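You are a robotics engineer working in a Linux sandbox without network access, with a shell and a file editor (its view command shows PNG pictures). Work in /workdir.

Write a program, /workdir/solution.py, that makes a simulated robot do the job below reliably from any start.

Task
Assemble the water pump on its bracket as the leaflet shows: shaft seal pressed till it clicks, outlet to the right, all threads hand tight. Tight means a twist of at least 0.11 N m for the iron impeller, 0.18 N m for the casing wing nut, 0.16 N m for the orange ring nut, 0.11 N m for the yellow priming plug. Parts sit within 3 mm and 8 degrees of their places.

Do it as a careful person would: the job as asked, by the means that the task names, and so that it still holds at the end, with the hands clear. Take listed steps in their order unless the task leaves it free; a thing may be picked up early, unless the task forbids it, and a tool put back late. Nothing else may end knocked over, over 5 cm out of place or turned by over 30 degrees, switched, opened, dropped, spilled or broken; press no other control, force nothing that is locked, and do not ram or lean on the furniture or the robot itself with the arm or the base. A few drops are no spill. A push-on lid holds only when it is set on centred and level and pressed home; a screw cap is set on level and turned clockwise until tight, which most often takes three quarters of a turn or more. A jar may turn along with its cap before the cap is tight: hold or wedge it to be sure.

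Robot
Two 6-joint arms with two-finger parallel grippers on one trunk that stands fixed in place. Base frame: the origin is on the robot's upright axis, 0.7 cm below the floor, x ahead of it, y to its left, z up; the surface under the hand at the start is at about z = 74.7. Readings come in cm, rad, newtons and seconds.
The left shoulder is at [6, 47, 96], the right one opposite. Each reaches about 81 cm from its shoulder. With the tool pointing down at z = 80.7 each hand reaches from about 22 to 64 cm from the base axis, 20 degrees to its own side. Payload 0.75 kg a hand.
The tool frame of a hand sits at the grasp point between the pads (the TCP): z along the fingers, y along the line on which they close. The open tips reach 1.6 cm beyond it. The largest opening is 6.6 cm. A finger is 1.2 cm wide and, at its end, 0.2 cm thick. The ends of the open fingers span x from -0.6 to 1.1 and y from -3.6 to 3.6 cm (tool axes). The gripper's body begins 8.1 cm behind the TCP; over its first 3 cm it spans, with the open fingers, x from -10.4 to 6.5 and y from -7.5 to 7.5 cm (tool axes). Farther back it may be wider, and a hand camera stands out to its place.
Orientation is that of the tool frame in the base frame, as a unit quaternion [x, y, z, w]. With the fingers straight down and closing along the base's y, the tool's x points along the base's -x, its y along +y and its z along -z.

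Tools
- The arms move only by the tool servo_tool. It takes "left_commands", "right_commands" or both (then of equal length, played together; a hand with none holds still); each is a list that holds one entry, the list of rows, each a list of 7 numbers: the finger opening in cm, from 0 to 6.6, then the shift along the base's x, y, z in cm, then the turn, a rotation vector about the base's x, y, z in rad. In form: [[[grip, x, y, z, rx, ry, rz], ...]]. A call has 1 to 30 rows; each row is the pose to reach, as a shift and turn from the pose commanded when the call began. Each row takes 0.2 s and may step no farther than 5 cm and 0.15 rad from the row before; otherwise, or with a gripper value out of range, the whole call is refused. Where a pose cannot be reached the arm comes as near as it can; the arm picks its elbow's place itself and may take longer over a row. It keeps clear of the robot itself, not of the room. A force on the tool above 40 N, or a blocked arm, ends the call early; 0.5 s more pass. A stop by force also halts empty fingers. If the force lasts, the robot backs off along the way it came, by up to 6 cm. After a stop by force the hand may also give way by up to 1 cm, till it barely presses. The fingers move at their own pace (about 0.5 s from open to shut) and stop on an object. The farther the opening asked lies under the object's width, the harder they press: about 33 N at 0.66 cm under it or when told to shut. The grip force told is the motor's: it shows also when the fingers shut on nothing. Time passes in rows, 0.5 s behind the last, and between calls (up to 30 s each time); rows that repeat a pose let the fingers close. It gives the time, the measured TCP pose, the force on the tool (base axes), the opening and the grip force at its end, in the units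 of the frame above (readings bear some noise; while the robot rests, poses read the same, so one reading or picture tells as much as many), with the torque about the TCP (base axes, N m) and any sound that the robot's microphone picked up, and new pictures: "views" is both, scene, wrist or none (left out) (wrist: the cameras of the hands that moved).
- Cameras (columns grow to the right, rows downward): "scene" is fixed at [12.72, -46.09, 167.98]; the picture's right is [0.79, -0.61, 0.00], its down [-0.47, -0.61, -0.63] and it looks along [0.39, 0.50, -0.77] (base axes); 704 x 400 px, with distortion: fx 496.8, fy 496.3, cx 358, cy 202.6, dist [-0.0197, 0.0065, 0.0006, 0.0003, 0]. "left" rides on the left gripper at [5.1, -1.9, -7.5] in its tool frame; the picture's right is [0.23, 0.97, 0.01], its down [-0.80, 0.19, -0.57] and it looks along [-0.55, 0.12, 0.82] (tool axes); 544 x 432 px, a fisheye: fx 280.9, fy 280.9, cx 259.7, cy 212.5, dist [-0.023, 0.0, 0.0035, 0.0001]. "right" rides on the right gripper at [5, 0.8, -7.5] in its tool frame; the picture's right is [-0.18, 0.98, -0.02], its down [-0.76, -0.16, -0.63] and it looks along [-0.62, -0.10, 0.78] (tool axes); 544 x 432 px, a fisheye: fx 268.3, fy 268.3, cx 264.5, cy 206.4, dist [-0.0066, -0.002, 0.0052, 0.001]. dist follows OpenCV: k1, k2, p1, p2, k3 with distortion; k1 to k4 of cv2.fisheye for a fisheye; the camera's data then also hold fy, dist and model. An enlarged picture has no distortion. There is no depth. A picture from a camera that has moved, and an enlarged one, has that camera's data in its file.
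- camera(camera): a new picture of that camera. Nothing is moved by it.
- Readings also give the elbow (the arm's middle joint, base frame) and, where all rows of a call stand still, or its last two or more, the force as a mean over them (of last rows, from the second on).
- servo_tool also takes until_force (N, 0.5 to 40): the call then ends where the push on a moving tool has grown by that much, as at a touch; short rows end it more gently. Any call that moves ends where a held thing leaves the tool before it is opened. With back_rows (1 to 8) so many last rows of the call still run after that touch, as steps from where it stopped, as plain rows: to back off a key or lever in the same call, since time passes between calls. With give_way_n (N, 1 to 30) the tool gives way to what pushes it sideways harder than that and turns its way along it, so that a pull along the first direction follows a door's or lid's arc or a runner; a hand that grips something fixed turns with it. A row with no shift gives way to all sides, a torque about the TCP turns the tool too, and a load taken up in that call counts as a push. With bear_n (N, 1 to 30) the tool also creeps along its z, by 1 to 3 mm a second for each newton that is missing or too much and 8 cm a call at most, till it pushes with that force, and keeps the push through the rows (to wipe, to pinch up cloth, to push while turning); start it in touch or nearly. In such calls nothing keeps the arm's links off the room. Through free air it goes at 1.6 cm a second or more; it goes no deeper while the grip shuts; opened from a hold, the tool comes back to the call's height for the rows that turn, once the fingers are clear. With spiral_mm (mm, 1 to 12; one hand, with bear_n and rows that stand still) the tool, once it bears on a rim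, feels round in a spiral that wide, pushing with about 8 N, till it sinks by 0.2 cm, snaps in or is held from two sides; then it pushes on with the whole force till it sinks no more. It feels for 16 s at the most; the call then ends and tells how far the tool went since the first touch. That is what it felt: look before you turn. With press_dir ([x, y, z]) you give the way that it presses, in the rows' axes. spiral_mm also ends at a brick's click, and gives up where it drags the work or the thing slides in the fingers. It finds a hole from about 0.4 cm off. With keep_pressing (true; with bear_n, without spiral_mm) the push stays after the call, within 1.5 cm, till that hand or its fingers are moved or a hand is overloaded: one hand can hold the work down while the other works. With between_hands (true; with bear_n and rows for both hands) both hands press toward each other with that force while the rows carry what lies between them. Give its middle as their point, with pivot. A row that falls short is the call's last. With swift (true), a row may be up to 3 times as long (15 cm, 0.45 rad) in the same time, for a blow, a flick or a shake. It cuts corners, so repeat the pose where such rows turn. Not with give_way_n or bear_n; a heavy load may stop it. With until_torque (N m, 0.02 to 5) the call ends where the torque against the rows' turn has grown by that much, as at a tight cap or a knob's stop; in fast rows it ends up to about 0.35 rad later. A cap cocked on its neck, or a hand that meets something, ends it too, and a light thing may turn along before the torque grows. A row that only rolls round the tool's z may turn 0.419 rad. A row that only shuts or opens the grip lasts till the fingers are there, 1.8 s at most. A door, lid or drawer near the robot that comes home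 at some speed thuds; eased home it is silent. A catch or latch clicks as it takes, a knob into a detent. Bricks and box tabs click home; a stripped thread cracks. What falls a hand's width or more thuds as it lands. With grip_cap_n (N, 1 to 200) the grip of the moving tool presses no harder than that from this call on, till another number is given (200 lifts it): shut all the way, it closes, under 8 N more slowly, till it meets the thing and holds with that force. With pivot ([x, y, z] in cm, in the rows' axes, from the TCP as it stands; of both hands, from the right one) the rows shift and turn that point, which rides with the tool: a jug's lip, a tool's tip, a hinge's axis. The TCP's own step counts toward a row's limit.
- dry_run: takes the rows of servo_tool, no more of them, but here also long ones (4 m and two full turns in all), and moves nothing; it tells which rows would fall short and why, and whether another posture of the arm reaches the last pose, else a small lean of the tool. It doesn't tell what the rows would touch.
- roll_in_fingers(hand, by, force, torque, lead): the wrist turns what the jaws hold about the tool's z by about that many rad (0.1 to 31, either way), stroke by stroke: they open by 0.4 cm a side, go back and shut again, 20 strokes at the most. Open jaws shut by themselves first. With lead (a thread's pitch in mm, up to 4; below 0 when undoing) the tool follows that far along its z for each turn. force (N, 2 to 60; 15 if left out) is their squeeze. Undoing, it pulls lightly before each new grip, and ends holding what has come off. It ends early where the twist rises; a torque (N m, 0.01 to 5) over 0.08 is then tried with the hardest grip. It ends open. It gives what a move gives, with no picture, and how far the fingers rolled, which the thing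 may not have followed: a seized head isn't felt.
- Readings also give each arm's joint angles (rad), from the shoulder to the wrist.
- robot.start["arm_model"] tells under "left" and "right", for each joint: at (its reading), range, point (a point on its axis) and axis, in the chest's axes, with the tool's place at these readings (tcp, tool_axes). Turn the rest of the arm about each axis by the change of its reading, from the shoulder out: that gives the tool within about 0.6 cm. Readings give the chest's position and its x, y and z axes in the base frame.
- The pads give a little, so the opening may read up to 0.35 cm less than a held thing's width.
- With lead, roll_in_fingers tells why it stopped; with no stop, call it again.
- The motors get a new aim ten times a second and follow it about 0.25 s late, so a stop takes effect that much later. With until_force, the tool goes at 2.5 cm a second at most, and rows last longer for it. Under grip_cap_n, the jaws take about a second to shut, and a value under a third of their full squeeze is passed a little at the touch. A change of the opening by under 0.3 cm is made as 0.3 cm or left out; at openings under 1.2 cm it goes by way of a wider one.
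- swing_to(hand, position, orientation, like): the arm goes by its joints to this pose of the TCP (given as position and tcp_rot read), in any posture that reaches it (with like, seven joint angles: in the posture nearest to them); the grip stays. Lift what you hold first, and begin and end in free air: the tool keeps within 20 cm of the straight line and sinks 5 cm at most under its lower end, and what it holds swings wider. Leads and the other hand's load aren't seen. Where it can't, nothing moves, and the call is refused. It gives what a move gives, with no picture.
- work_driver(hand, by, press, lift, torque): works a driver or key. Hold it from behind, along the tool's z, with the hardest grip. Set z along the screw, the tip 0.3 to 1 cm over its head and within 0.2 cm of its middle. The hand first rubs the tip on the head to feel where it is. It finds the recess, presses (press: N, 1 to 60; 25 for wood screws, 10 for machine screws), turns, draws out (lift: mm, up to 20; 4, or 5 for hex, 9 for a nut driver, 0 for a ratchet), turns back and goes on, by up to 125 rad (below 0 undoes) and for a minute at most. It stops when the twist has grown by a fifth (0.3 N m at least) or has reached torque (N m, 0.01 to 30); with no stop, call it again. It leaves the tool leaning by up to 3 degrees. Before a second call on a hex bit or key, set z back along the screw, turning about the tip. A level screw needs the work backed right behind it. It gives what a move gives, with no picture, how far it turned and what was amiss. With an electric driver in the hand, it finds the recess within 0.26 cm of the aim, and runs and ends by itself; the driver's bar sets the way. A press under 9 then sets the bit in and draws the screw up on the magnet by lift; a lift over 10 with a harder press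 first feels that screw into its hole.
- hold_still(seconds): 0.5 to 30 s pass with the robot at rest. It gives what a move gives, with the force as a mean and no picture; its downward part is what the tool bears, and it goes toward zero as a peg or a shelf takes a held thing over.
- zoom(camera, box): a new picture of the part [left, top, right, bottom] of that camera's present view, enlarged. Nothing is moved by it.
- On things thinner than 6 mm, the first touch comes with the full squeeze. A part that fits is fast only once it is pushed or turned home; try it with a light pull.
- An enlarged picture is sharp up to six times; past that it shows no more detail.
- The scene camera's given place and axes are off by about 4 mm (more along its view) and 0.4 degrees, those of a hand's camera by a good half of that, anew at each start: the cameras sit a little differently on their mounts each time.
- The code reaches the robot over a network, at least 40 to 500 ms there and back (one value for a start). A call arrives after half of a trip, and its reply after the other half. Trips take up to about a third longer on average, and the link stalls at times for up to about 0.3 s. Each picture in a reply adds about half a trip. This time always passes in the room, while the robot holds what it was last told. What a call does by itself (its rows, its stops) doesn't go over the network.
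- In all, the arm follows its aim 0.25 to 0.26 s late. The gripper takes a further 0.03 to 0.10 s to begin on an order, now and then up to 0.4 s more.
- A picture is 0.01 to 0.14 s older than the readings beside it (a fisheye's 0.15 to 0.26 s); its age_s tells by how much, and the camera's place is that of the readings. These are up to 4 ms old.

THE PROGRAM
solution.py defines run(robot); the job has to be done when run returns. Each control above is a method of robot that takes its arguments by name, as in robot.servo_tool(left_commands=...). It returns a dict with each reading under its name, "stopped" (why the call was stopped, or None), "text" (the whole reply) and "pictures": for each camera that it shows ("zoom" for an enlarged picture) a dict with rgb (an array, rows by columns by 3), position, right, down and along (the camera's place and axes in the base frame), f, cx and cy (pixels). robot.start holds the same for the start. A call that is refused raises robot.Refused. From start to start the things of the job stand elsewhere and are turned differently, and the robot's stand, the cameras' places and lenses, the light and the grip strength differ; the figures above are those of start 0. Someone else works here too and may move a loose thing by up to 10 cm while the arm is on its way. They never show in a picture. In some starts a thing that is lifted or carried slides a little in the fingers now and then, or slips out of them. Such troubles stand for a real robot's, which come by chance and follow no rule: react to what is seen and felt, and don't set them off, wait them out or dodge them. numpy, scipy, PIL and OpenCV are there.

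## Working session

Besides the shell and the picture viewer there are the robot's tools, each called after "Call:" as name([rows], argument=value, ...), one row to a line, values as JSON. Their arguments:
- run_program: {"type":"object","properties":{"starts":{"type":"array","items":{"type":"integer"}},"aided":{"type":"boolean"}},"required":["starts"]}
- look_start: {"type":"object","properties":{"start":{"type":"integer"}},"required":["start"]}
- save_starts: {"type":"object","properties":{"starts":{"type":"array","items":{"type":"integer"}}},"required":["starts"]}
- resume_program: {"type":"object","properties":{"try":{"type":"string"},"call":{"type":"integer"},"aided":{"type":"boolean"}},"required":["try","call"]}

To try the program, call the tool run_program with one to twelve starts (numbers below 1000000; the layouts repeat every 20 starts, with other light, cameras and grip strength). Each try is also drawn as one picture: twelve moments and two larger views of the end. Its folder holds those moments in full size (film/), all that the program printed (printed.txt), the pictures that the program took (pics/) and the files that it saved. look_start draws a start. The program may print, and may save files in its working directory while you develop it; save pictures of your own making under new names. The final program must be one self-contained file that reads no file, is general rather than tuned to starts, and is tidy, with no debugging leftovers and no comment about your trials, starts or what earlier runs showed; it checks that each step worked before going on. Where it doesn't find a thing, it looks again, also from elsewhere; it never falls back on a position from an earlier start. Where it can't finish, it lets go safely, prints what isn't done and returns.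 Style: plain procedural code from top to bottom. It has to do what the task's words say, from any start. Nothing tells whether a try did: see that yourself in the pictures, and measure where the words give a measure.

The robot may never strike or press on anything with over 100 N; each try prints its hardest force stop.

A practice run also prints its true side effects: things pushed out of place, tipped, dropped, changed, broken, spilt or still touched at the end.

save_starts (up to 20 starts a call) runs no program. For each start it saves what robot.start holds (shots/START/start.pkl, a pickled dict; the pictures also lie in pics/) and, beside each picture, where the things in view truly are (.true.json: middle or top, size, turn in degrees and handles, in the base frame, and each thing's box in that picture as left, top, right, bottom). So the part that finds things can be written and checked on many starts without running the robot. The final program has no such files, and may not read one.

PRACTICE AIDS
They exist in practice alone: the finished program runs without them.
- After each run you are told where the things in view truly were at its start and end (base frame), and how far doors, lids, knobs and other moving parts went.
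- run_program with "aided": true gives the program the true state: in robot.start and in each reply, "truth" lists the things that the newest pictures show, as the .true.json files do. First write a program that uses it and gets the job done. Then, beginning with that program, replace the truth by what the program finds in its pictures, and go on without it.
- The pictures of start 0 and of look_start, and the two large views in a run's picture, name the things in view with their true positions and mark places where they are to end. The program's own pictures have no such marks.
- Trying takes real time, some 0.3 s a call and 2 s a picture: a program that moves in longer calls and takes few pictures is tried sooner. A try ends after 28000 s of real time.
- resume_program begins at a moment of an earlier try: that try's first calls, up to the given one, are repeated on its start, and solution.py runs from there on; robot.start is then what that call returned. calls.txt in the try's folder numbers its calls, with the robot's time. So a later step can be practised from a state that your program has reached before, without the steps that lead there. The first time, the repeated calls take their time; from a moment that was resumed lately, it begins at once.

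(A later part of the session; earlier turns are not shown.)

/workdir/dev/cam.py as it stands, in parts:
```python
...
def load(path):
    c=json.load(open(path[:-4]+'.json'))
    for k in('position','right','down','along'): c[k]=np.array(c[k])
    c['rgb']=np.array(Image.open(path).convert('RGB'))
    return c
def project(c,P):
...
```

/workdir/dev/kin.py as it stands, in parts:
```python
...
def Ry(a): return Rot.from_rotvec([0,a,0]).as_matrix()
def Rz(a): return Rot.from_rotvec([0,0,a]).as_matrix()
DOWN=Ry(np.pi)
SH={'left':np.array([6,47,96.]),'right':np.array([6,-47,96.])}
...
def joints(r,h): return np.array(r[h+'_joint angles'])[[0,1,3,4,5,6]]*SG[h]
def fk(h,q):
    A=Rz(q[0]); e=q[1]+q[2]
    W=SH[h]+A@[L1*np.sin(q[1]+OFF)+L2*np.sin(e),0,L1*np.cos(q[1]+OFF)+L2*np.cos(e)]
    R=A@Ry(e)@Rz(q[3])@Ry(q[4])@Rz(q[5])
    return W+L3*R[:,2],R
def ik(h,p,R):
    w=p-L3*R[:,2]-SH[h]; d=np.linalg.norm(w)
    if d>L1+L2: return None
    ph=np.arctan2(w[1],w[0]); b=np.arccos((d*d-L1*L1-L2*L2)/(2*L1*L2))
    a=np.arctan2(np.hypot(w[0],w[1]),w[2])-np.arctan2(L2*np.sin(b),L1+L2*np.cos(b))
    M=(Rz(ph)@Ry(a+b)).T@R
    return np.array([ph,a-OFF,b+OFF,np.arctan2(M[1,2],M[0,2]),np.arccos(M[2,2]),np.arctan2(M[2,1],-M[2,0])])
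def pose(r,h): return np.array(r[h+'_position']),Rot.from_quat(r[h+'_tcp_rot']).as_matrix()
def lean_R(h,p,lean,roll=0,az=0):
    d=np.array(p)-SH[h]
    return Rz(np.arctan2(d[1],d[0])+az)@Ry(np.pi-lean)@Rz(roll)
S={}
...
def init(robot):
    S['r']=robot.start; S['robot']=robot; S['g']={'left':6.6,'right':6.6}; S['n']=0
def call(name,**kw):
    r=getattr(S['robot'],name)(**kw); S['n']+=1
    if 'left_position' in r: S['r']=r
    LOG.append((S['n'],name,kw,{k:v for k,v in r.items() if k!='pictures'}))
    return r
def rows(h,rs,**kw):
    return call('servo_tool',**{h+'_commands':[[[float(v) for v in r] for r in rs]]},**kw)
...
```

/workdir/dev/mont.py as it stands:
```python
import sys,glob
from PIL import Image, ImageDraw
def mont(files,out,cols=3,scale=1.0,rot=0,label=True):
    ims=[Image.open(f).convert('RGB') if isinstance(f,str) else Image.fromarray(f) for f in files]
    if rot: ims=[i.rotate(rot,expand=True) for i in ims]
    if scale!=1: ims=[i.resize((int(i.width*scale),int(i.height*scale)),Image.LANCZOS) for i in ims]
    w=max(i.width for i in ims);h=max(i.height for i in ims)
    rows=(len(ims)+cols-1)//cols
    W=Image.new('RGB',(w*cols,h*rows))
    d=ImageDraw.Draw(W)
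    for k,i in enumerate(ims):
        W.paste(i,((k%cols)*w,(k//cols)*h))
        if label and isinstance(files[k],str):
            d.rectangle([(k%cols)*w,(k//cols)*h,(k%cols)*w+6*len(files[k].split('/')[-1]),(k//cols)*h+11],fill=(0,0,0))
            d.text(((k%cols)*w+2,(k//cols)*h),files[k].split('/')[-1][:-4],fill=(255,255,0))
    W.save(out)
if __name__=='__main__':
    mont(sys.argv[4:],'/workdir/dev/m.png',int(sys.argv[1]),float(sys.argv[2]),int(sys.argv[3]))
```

```bash
cd /workdir; python3 - <<'E'
import pickle,glob,numpy as np
np.set_printoptions(precision=2,suppress=True,linewidth=220)
D=pickle.load(open(sorted(glob.glob('runs/*/log.pkl'))[-1],'rb'))
for blk in(D[:195],D[195:]):
  q1=blk[0][1]; print(q1)
  for d in blk[:3]: print(d[0],(d[2]-d[1])*1000,(d[3]-d[1])*1000,d[4],d[5],d[6],d[7])
  for j in range(6):
    E=[d for d in blk if d[0]==f'j{j}']
    if j in(0,3): print('cmd',' '.join(f'{(d[1][j]-q1[j])*1000:4.0f}' for d in E))
    print('j',j,' '.join(f'{(d[3][j]-q1[j])*1000:4.0f}' for d in E), np.ptp([d[3] for d in E],axis=0)*1000,set(d[7] for d in E))
print(D[-1][6]-D[-2][6])
E
```

```text
[0.75 0.76 1.   0.   1.38 0.  ]
go [-7.39 -2.45  0.65 15.58 19.51 -9.09] [ -6.46  -2.95   0.92  16.    18.44 -10.  ] [-11.3, -11.6, 0.3] [-0.28, 0.16, 0.02] 3.7 None
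hold [ -6.97  -3.27   1.79  14.84  17.31 -10.42] [ -6.46  -2.95   0.92  16.    18.44 -10.  ] [-12.4, -10.3, 1.4] [-0.28, 0.13, 0.03] 5.3 None
hold [ -6.97  -3.27   1.79  14.84  17.31 -10.42] [ -6.46  -2.95   0.92  16.    18.44 -10.  ] [-11.8, -10.9, 0.3] [-0.3, 0.13, 0.03] 6.9 None
cmd    3    6    9   12   15   18   21   24   21   18   15   12    9    6    3    0   -3   -6   -9  -12  -15  -18  -21  -24  -21  -18  -15  -12   -9   -6   -3    0
j 0   -6   -6   -2    1    4    8   10   15   15   13   11    6    4    4    3   -4   -8   -9  -13  -16  -20  -23  -23  -29  -29  -27  -22  -22  -20  -15  -13   -6 [44.  3.  7.  3. 10.  5.] {None}
j 1    2    2    2    1    4    2    8   15   15   15   15   16   16   15   16   15   16   15   16   16   11   11    8    4    4    4    4    2    4    4    4    2 [ 0. 15. 21.  5. 18.  2.] {None}
j 2    7    7   12   12   17   21   21   28   28   17   12   15   14   14    1    1   -0   -2   -7  -18  -21  -25  -25  -32  -28  -20  -20   -7   -4   -4   -4   -4 [ 2.  2. 60.  3. 16.  4.] {None}
cmd    5   10   15   20   25   30   35   40   35   30   25   20   15   10    5    0   -5  -10  -15  -20  -25  -30  -35  -40  -35  -30  -25  -20  -15  -10   -5    0
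j 3   16   24   24   31   42   42   42   52   52   51   47   35   35   31   19   19   19    7    5    5   -5   -9  -17  -19  -19  -16  -16   -5   -5    5    5   16 [ 2.  2.  9. 71. 10.  5.] {None}
j 4   13   13   15   15   17   34   36   43   45   36   36   22   22   24   18    3    5   -4   -6   -4  -13  -15  -16  -36  -32  -32  -27  -23  -18  -11    1    6 [ 4.  2. 12.  1. 81.  3.] {None}
j 5   -7   -5    2    7   16   21   21   30   30   23   23   21   12    9    2   -2   -2  -19  -19  -23  -31  -35  -35  -47  -47  -40  -40  -35  -28  -17  -17  -14 [ 2.  2.  9.  3.  9. 77.] {None}
[ 0.73  0.94  0.71  0.    1.15 -0.  ]
go [ -3.63  -0.82   5.7   18.47  14.63 -11.57] [ -4.51  -0.22   3.41  19.    16.22 -14.  ] [-14.7, -14.1, 0.4] [-0.22, 0.19, 0.01] 167.9 None
hold [ -3.73   0.6    2.96  18.49  15.94 -11.66] [ -4.51  -0.22   3.41  19.    16.22 -14.  ] [-14.8, -13.7, -0.2] [-0.21, 0.22, 0.02] 169.5 None
hold [ -3.73   0.6    2.96  18.49  15.94 -11.66] [ -4.51  -0.22   3.41  19.    16.22 -14.  ] [-15.0, -13.0, 0.7] [-0.2, 0.19, 0.03] 171.1 None
cmd    3    6    9   12   15   18   21   24   21   18   15   12    9    6    3    0   -3   -6   -9  -12  -15  -18  -21  -24  -21  -18  -15  -12   -9   -6   -3    0
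j 0   -5   -3   -1    4    7   11   14   14   14   14   11   11    9    4    0   -3   -5   -7  -12  -17  -19  -21  -24  -28  -28  -26  -22  -19  -17  -14  -12   -8 [42.  4. 27.  7. 22.  9.] {None}
j 1    4    4   13   13   11   11   21   21   21   20   21   20   21   21   21   23   21   23   21   20   16   16   14   14    9    7    9    9    7    7    9    9 [ 1. 19. 23.  5. 21.  2.] {None}
j 2   10   10   20   31   27   27   20   20   19   19   20   20   13   12   -2   -1   -2   -9   -8  -11  -13  -16  -20  -20  -20  -15   -6   -8   -4   12   13   13 [ 0.  5. 51.  4. 28.  2.] {None}
cmd    5   10   15   20   25   30   35   40   35   30   25   20   15   10    5    0   -5  -10  -15  -20  -25  -30  -35  -40  -35  -30  -25  -20  -15  -10   -5    0
j 3   23   24   28   31   44   44   44   58   54   54   45   45   37   33   31   21   19    7    7    5   -7   -7  -16  -17  -17  -12  -12   -0   -0    2   12   12 [ 2.  4. 24. 75. 21.  2.] {None}
j 4   13   13   20   16   29   30   39   37   46   41   41   41   27   27   13   13   18   16   -5   -3  -17  -15  -24  -22  -24  -17  -19  -25  -17  -13  -12   13 [ 0.  4. 30.  9. 71.  1.] {None}
j 5   -9   -5   -5    2    7   12   12   28   28   21   14   14    7    0    0   -7  -16  -16  -24  -33  -33  -40  -40  -49  -49  -44  -44  -40  -40  -23  -23  -17 [ 0.  4. 21.  2. 18. 77.] {None}
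0.8000000000000114
```

```bash
cd /workdir; cat >> dev/kin.py <<'E'
OFFS={'left':np.radians([0.21,-0.2,-0.06,0.5,-1.23,-1.1]),'right':np.radians([-0.4,0.07,-0.5,1.75,-1.87,3.3])}
C={}
def jgo(h,p,R,g=None,raw=False,**kw):
    if g is not None: S['g'][h]=g
    if h not in C: C[h]=pose(S['r'],h)
    p0,R0=C[h]; q0=ik(h,p0,R0); q1=ik(h,np.array(p,float),R)-(0 if raw else OFFS[h])
    n=int(abs(q1-q0).sum()/.14)+1
    qs=list(np.linspace(q0,q1,n+1)[1:])
    while qs:
        p0,R0=C[h]; rs=[]
        for q in qs[:30]:
            a,B=fk(h,q); rs.append([S['g'][h],*(a-p0),*Rot.from_matrix(B@R0.T).as_rotvec()])
        qs=qs[30:]; r=rows(h,rs,**({} if qs else kw)); C[h]=(a,B)
        if r['stopped']: print('STOP',r['stopped']); C[h]=pose(r,h)
    return r
def mount(h):
    s=S['robot'].start; p,R=pose(s,h); c=s['pictures'][h]
    return R.T@(c['position']-p),R.T@np.c_[c['right'],c['down'],c['along']]
def truecam(h):
    p,R=fk(h,ik(h,*pose(S['r'],h))+OFFS[h]); t,M=mount(h); c=dict(S['robot'].start['pictures'][h])
    c['position']=p+R@t; c['right'],c['down'],c['along']=(R@M).T
    return c
PICS=[]
def zoomat(h,P,rad,tag=''):
    from cam import project
    c=truecam(h) if h!='scene' else S['robot'].start['pictures']['scene']
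    U=project(c,np.array(P)+rad*np.r_[np.eye(3),-np.eye(3)]); u=project(c,P); w=abs(U-u).max()*1.1
    H,W=c['rgb'].shape[:2]
    b=np.clip(np.r_[u-w,u+w],0,[W,H,W,H])
    r=call('zoom',camera=h,box=[int(v) for v in b]); PICS.append((tag,h,r['pictures']['zoom'],{k:v for k,v in S['r'].items() if k!='pictures'},b,r['text'])); return r
def snap(h,tag=''):
    r=call('camera',camera=h); PICS.append((tag,h,r['pictures'][h],{k:v for k,v in S['r'].items() if k!='pictures'},None,r['text'])); return r
E
cat > solution.py <<'E'
import sys; sys.path.insert(0,'/workdir/dev')
from kin import *
import pickle,time
GP=np.array([[0,3.6,1.6],[0,-3.6,1.6],[0,0,1.6],[6.5,0,-5.5],[6.5,7.5,-8],[6.5,-7.5,-8],[-10.4,3,-8],[-10.4,-3,-8]])
def view(h,P,dist,elev,rng):
    t,M=mount(h); best=None
    for k in range(6000):
        az=rng.uniform(-3.2,3.2); d=np.array([np.cos(az)*np.cos(elev),np.sin(az)*np.cos(elev),-np.sin(elev)])
        R=lean_R(h,P,rng.uniform(0,.8),rng.uniform(-1.2,1.2),rng.uniform(-.6,.6))
        v=R.T@d
        if not(-.75<v[0]<-.15): continue
        if abs((t+v*8/v[2])[1])>.7: continue
        p=P-d*dist*rng.uniform(1,1.6)-R@t; q=ik(h,p,R)
        if q is None or q[2]<.45 or q[4]<.4: continue
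        G=p+GP@R.T
        if G[:,2].min()<80.3 or G[:,0].max()>(67 if G[:,1].max()>-10 else 74): continue
        if any(((np.linalg.norm(G[:,:2]-c,axis=1)<r)&(G[:,2]<z)).any() for c,r,z in(([49,3],11,86),([58,23],11,83),([54,-37],8,86),([68,-46],10,84))): continue
        sc=np.linalg.norm(p+R@t-P)+abs(q[5])
        if best is None or sc<best[0]: best=(sc,p,R)
    return best
def run(robot):
    init(robot); rng=np.random.default_rng(0)
    T={t['name']:np.array(t['centre']) for t in robot.start['truth']}
    T['block']=np.array([57,-24,76.5])
    for h,o,names in(('left','right',[('cream diffuser',5),('red neck ring',3),('iron impeller',4.2),('orange ring nut',3.5),('grey hose tail',3.2),('blue pump casing',9)]),('right','left',[('casing wing nut',2.2),('green plug washer',2.2),('brass shim',2.5),('large casing gasket',6.5),('block',2.5),('shaft seal',2.2),('check valve',2.8),('yellow priming plug',2.6)])):
        p,R=pose(S['r'],o); jgo(o,[p[0],p[1],98],R) if ik(o,np.array([p[0],p[1],98]),R) is not None else 0
        jgo(o,[30,SH[o][1],104],DOWN)
        for n,rad in names:
            for elev,dist in((1.35,max(15,rad*3)),(.42,max(17,rad*3))):
                b=view(h,T[n],dist,elev,rng)
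                if b is None: b=view(h,T[n],dist,elev*.7+.1,rng)
                if b is None: print('none',n); continue
                p,R=pose(S['r'],h); m=(p+b[1])/2; m=SH[h]+(m-SH[h])*.9; m[2]=94
                jgo(h,m,lean_R(h,m,.4)); jgo(h,b[1],b[2]); call('hold_still',seconds=.5); snap(h,n); zoomat(h,T[n],rad,n)
    jgo('right',[36,-3,92],lean_R('right',[36,-3,92],0,0))
    p=np.array([30,12,92.]); jgo('left',p,Rz(-1.2)@Ry(np.pi-.9)); 
    for roll,g in((0,6.6),(-1.2,0),(0.9,2),(2.5,2)):
        jgo('right',[36,-3,92],lean_R('right',[36,-3,92],0,roll),g=g); call('hold_still',seconds=.5); snap('left','grip'); zoomat('left',[36,-3,93],3.5,'grip'); zoomat('scene',[36,-3,98],11,'grip'); snap('right','self')
    pickle.dump(PICS,open('pics.pkl','wb'))
E
```

```text
(no output)
```

Call:
run_program(starts=[0], aided=true)

```text
start 0: the program ran to its end; ended at 409 s after 184 calls; force stops 0; side effects: none; picture: runs/007_start0/film.png
truly, at the start (base frame, cm): brass shim middle [49.9, -13.3, 76.5], turned -85.0 degrees; cream diffuser middle [32.5, 10.5, 77.1], turned -14.0 degrees; red neck ring middle [24.3, 22.1, 75.0]; large casing gasket middle [59.7, -16.6, 76.6], turned -84.0 degrees; blue pump casing middle [57.8, 22.4, 78.0], turned -81.0 degrees; check valve middle [66.8, -36.0, 75.8], turned 68.0 degrees; grey hose tail middle [55.2, 40.3, 76.9], turned -66.0 degrees; green plug washer middle [46.4, -20.4, 75.8], turned -61.0 degrees; shaft seal middle [61.8, -25.5, 76.2], turned 6.0 degrees; iron impeller middle [42.5, 22.3, 76.0], turned -14.0 degrees; casing wing nut middle [36.0, -6.1, 75.4], turned 39.0 degrees; casing wing nut middle [38.0, -1.1, 75.4], turned 82.0 degrees; casing wing nut middle [37.4, -15.2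, 75.4], turned 139.0 degrees; orange ring nut middle [39.5, 36.5, 75.7], turned 112.0 degrees; yellow priming plug middle [73.9, -21.5, 75.8], turned -130.0 degrees; yellow tee spanner middle [54.2, -37.1, 79.9], turned 8.0 degrees
truly, at the end (base frame, cm): brass shim middle [49.9, -13.3, 76.5], turned -85.0 degrees; cream diffuser middle [32.5, 10.5, 77.1], turned -14.0 degrees; red neck ring middle [24.3, 22.1, 75.0]; large casing gasket middle [59.7, -16.6, 76.6], turned -84.0 degrees; blue pump casing middle [57.8, 22.4, 78.0], turned -81.0 degrees; check valve middle [66.8, -36.0, 75.8], turned 68.0 degrees; grey hose tail middle [55.2, 40.3, 76.9], turned -66.0 degrees; green plug washer middle [46.4, -20.4, 75.8], turned -61.0 degrees; shaft seal middle [61.8, -25.5, 76.2], turned 6.0 degrees; iron impeller middle [42.5, 22.3, 76.0], turned -14.0 degrees; casing wing nut middle [36.0, -6.1, 75.4], turned 39.0 degrees; casing wing nut middle [38.0, -1.1, 75.4], turned 82.0 degrees; casing wing nut middle [37.4, -15.2, 75.4], turned 139.0 degrees; orange ring nut middle [39.5, 36.5, 75.7], turned 112.0 degrees; yellow priming plug middle [73.9, -21.5, 75.8], turned -130.0 degrees; yellow tee spanner middle [54.2, -37.1, 79.9], turned 8.0 degrees
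none yellow priming plug
```

```bash
cd /workdir; python3 - <<'E'
import sys,glob,pickle; sys.path.insert(0,'dev')
from mont import mont
f=sorted(glob.glob('runs/*/pics.pkl'))[-1]
P=pickle.load(open(f,'rb'))
Z=[p for p in P if p[4] is not None and p[0]!='grip']
for p in Z[:6]: print(p[0],p[4].round(),p[2]['rgb'].shape,p[2]['f'],p[2]['cx'],p[2]['cy'],p[5])
mont([p[2]['rgb'] for p in Z[:12]],'dev/m.png',4,.85,180)
mont([p[2]['rgb'] for p in Z[12:]],'dev/m2.png',4,.75,180)
mont([p[2]['rgb'] if p[1]=='scene' else p[2]['rgb'][::-1,::-1] for p in P if p[0] in('grip','self')],'dev/m3.png',4,.7,0)
E
```

```text
cream diffuser [207.  16. 376. 185.] (544, 544, 3) 657.5 169.3 611.1 2.34 times; it has an f, cx and cy of its own
cream diffuser [225.  91. 370. 236.] (544, 544, 3) 932.4 128.4 464.5 3.32 times; it has an f, cx and cy of its own
red neck ring [241.  48. 346. 153.] (544, 544, 3) 1136.5 109.6 793.0 4.05 times; it has an f, cx and cy of its own
red neck ring [153.  94. 226. 167.] (544, 544, 3) 1703.9 750.0 823.6 6.07 times; it has an f, cx and cy of its own
iron impeller [153.   8. 277. 131.] (544, 544, 3) 795.4 446.0 782.0 2.83 times; it has an f, cx and cy of its own
iron impeller [178.  28. 320. 169.] (544, 544, 3) 820.3 312.6 671.8 2.92 times; it has an f, cx and cy of its own
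```

View /workdir/dev/m.png

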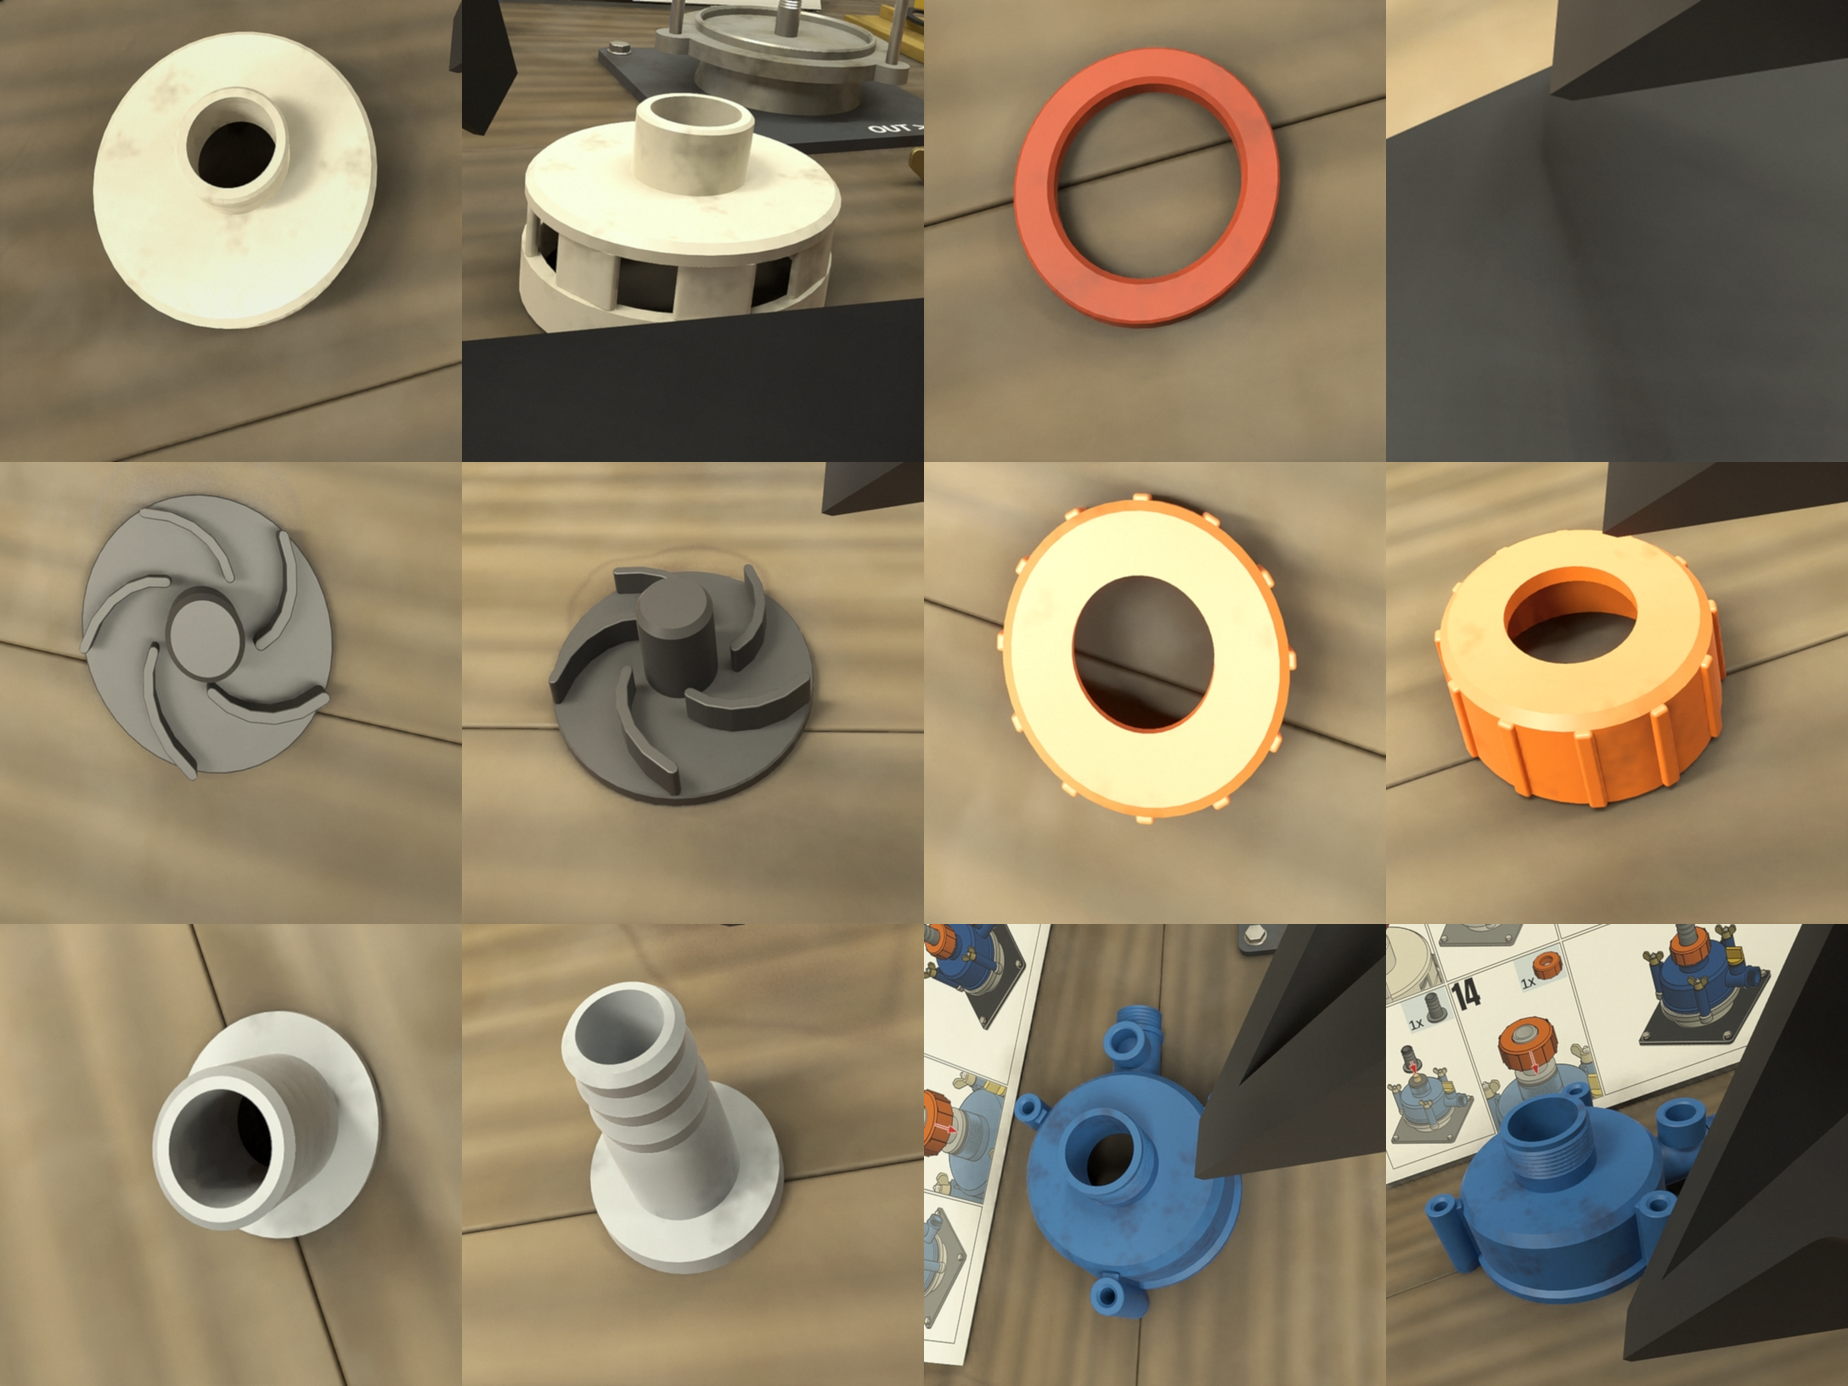

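View /workdir/dev/m2.png

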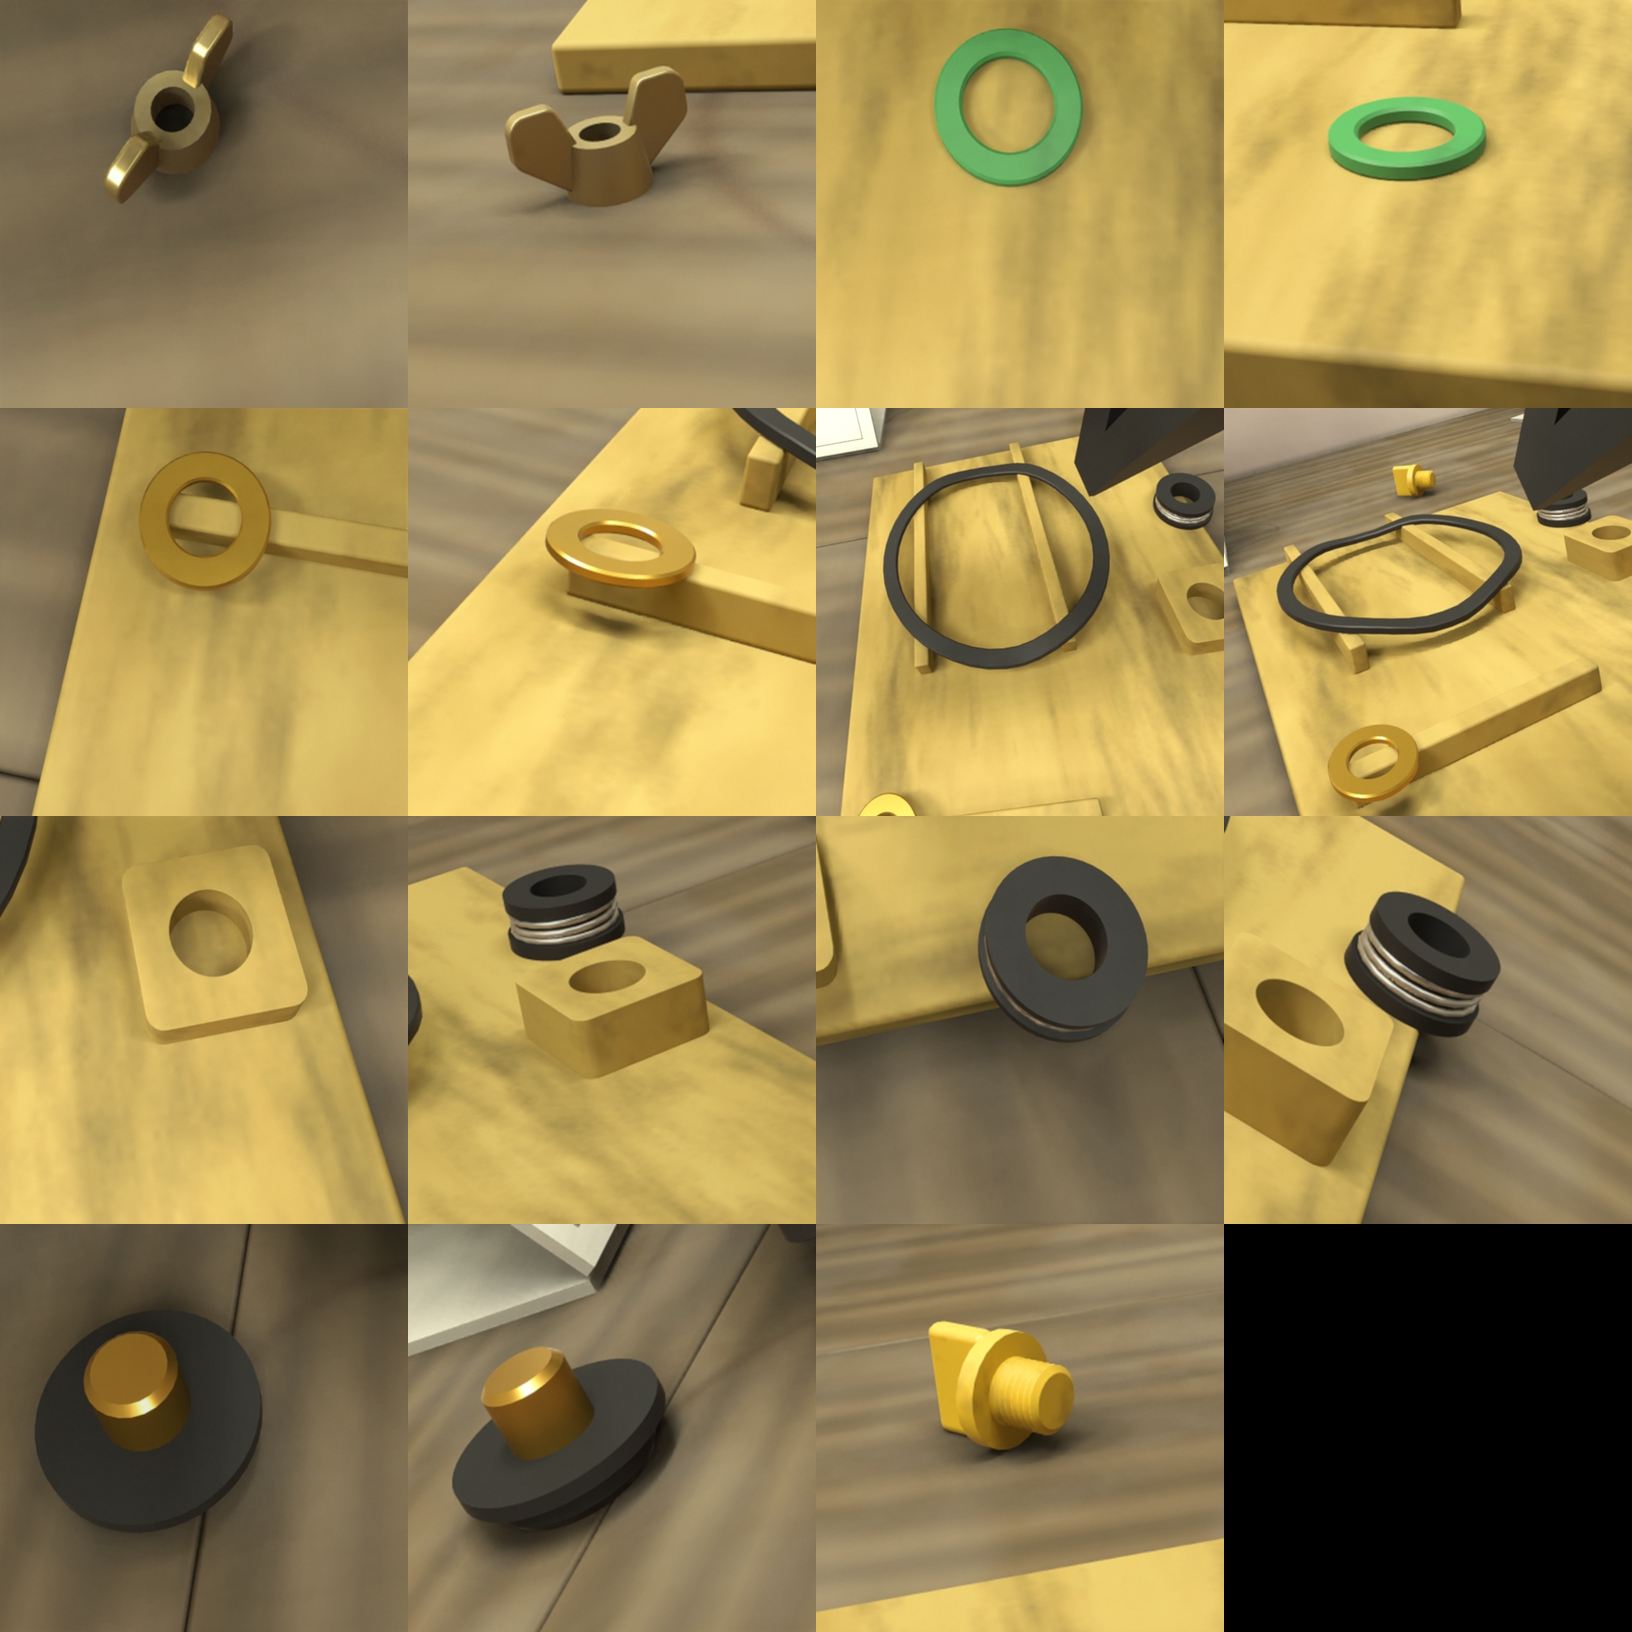

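View /workdir/dev/m3.png

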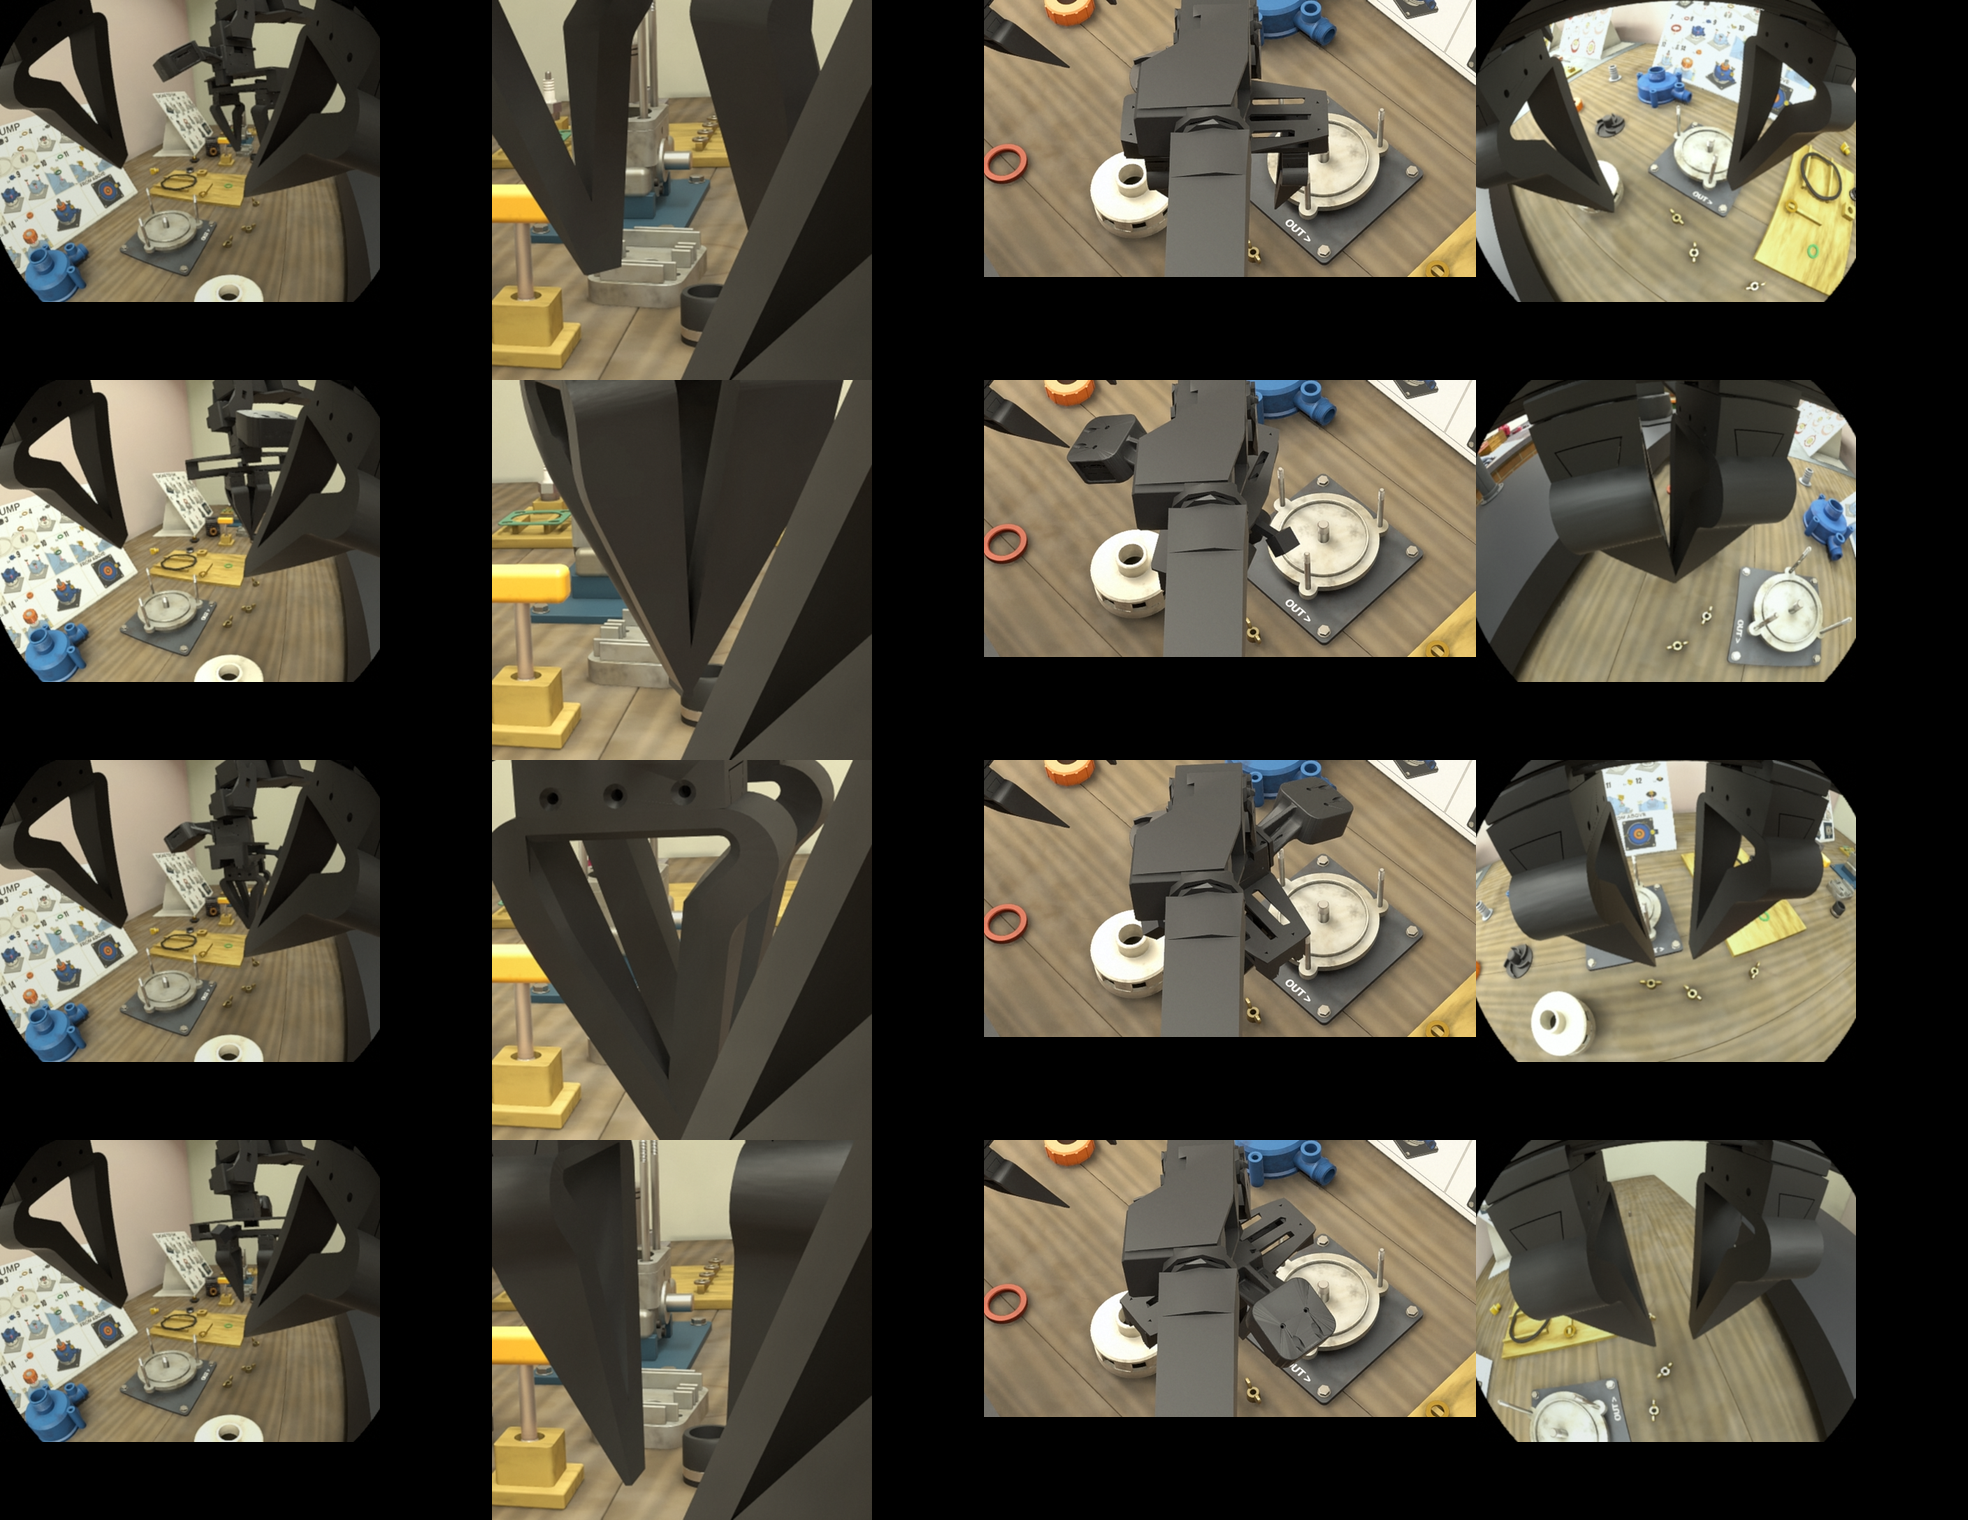

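```bash
cd /workdir; cat > solution.py <<'E'
import sys; sys.path.insert(0,'/workdir/dev')
from kin import *
import pickle,time
D=[]
def jm(h,qs,tag='',**kw):
    p0,R0=C[h]; rs=[]
    for q in qs:
        p,R=fk(h,q); rs.append([6.6,*(p-p0),*Rot.from_matrix(R@R0.T).as_rotvec()])
    r=rows(h,rs,**kw); C[h]=(p,R)
    D.append((tag,np.array(qs[-1]),ik(h,*pose(r,h)),joints(r,h),r[h+'_contact_force'],r[h+'_moment'],r['t'],r['stopped'],pose(r,h)))
    return r
def run(robot):
    init(robot); t0=time.time(); h='right'; rng=np.random.default_rng(1)
    C[h]=(pose(robot.start,h)[0],DOWN); q0=ik(h,*C[h])
    P=[52,-6,90]; q1=ik(h,np.array(P),lean_R(h,P,.3))
    jm(h,np.linspace(q0,q1,20),'go')
    for amp,n in((.03,1),(.018,1),(.03,3)):
        for k in range(14):
            q=q1.copy(); q[3:]+=rng.normal(0,.005,3); a=q.copy(); a[3:]-=amp
            jm(h,[a]+list(np.linspace(a,q,n+1)),f'run{amp}_{n}')
    for k in range(14):
        q=q1+rng.normal(0,.005,6); a=q-[.015,.05,.03,.03,.03,.03]
        jm(h,[a]+list(np.linspace(a,q,3)),'all')
    for k in range(14):
        q=q.copy(); q[1]+=.003; jm(h,[q],'plunge')
    print(t0,time.time()-t0)
    pickle.dump(D,open('log.pkl','wb'))
E
```

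```text
(no output)
```

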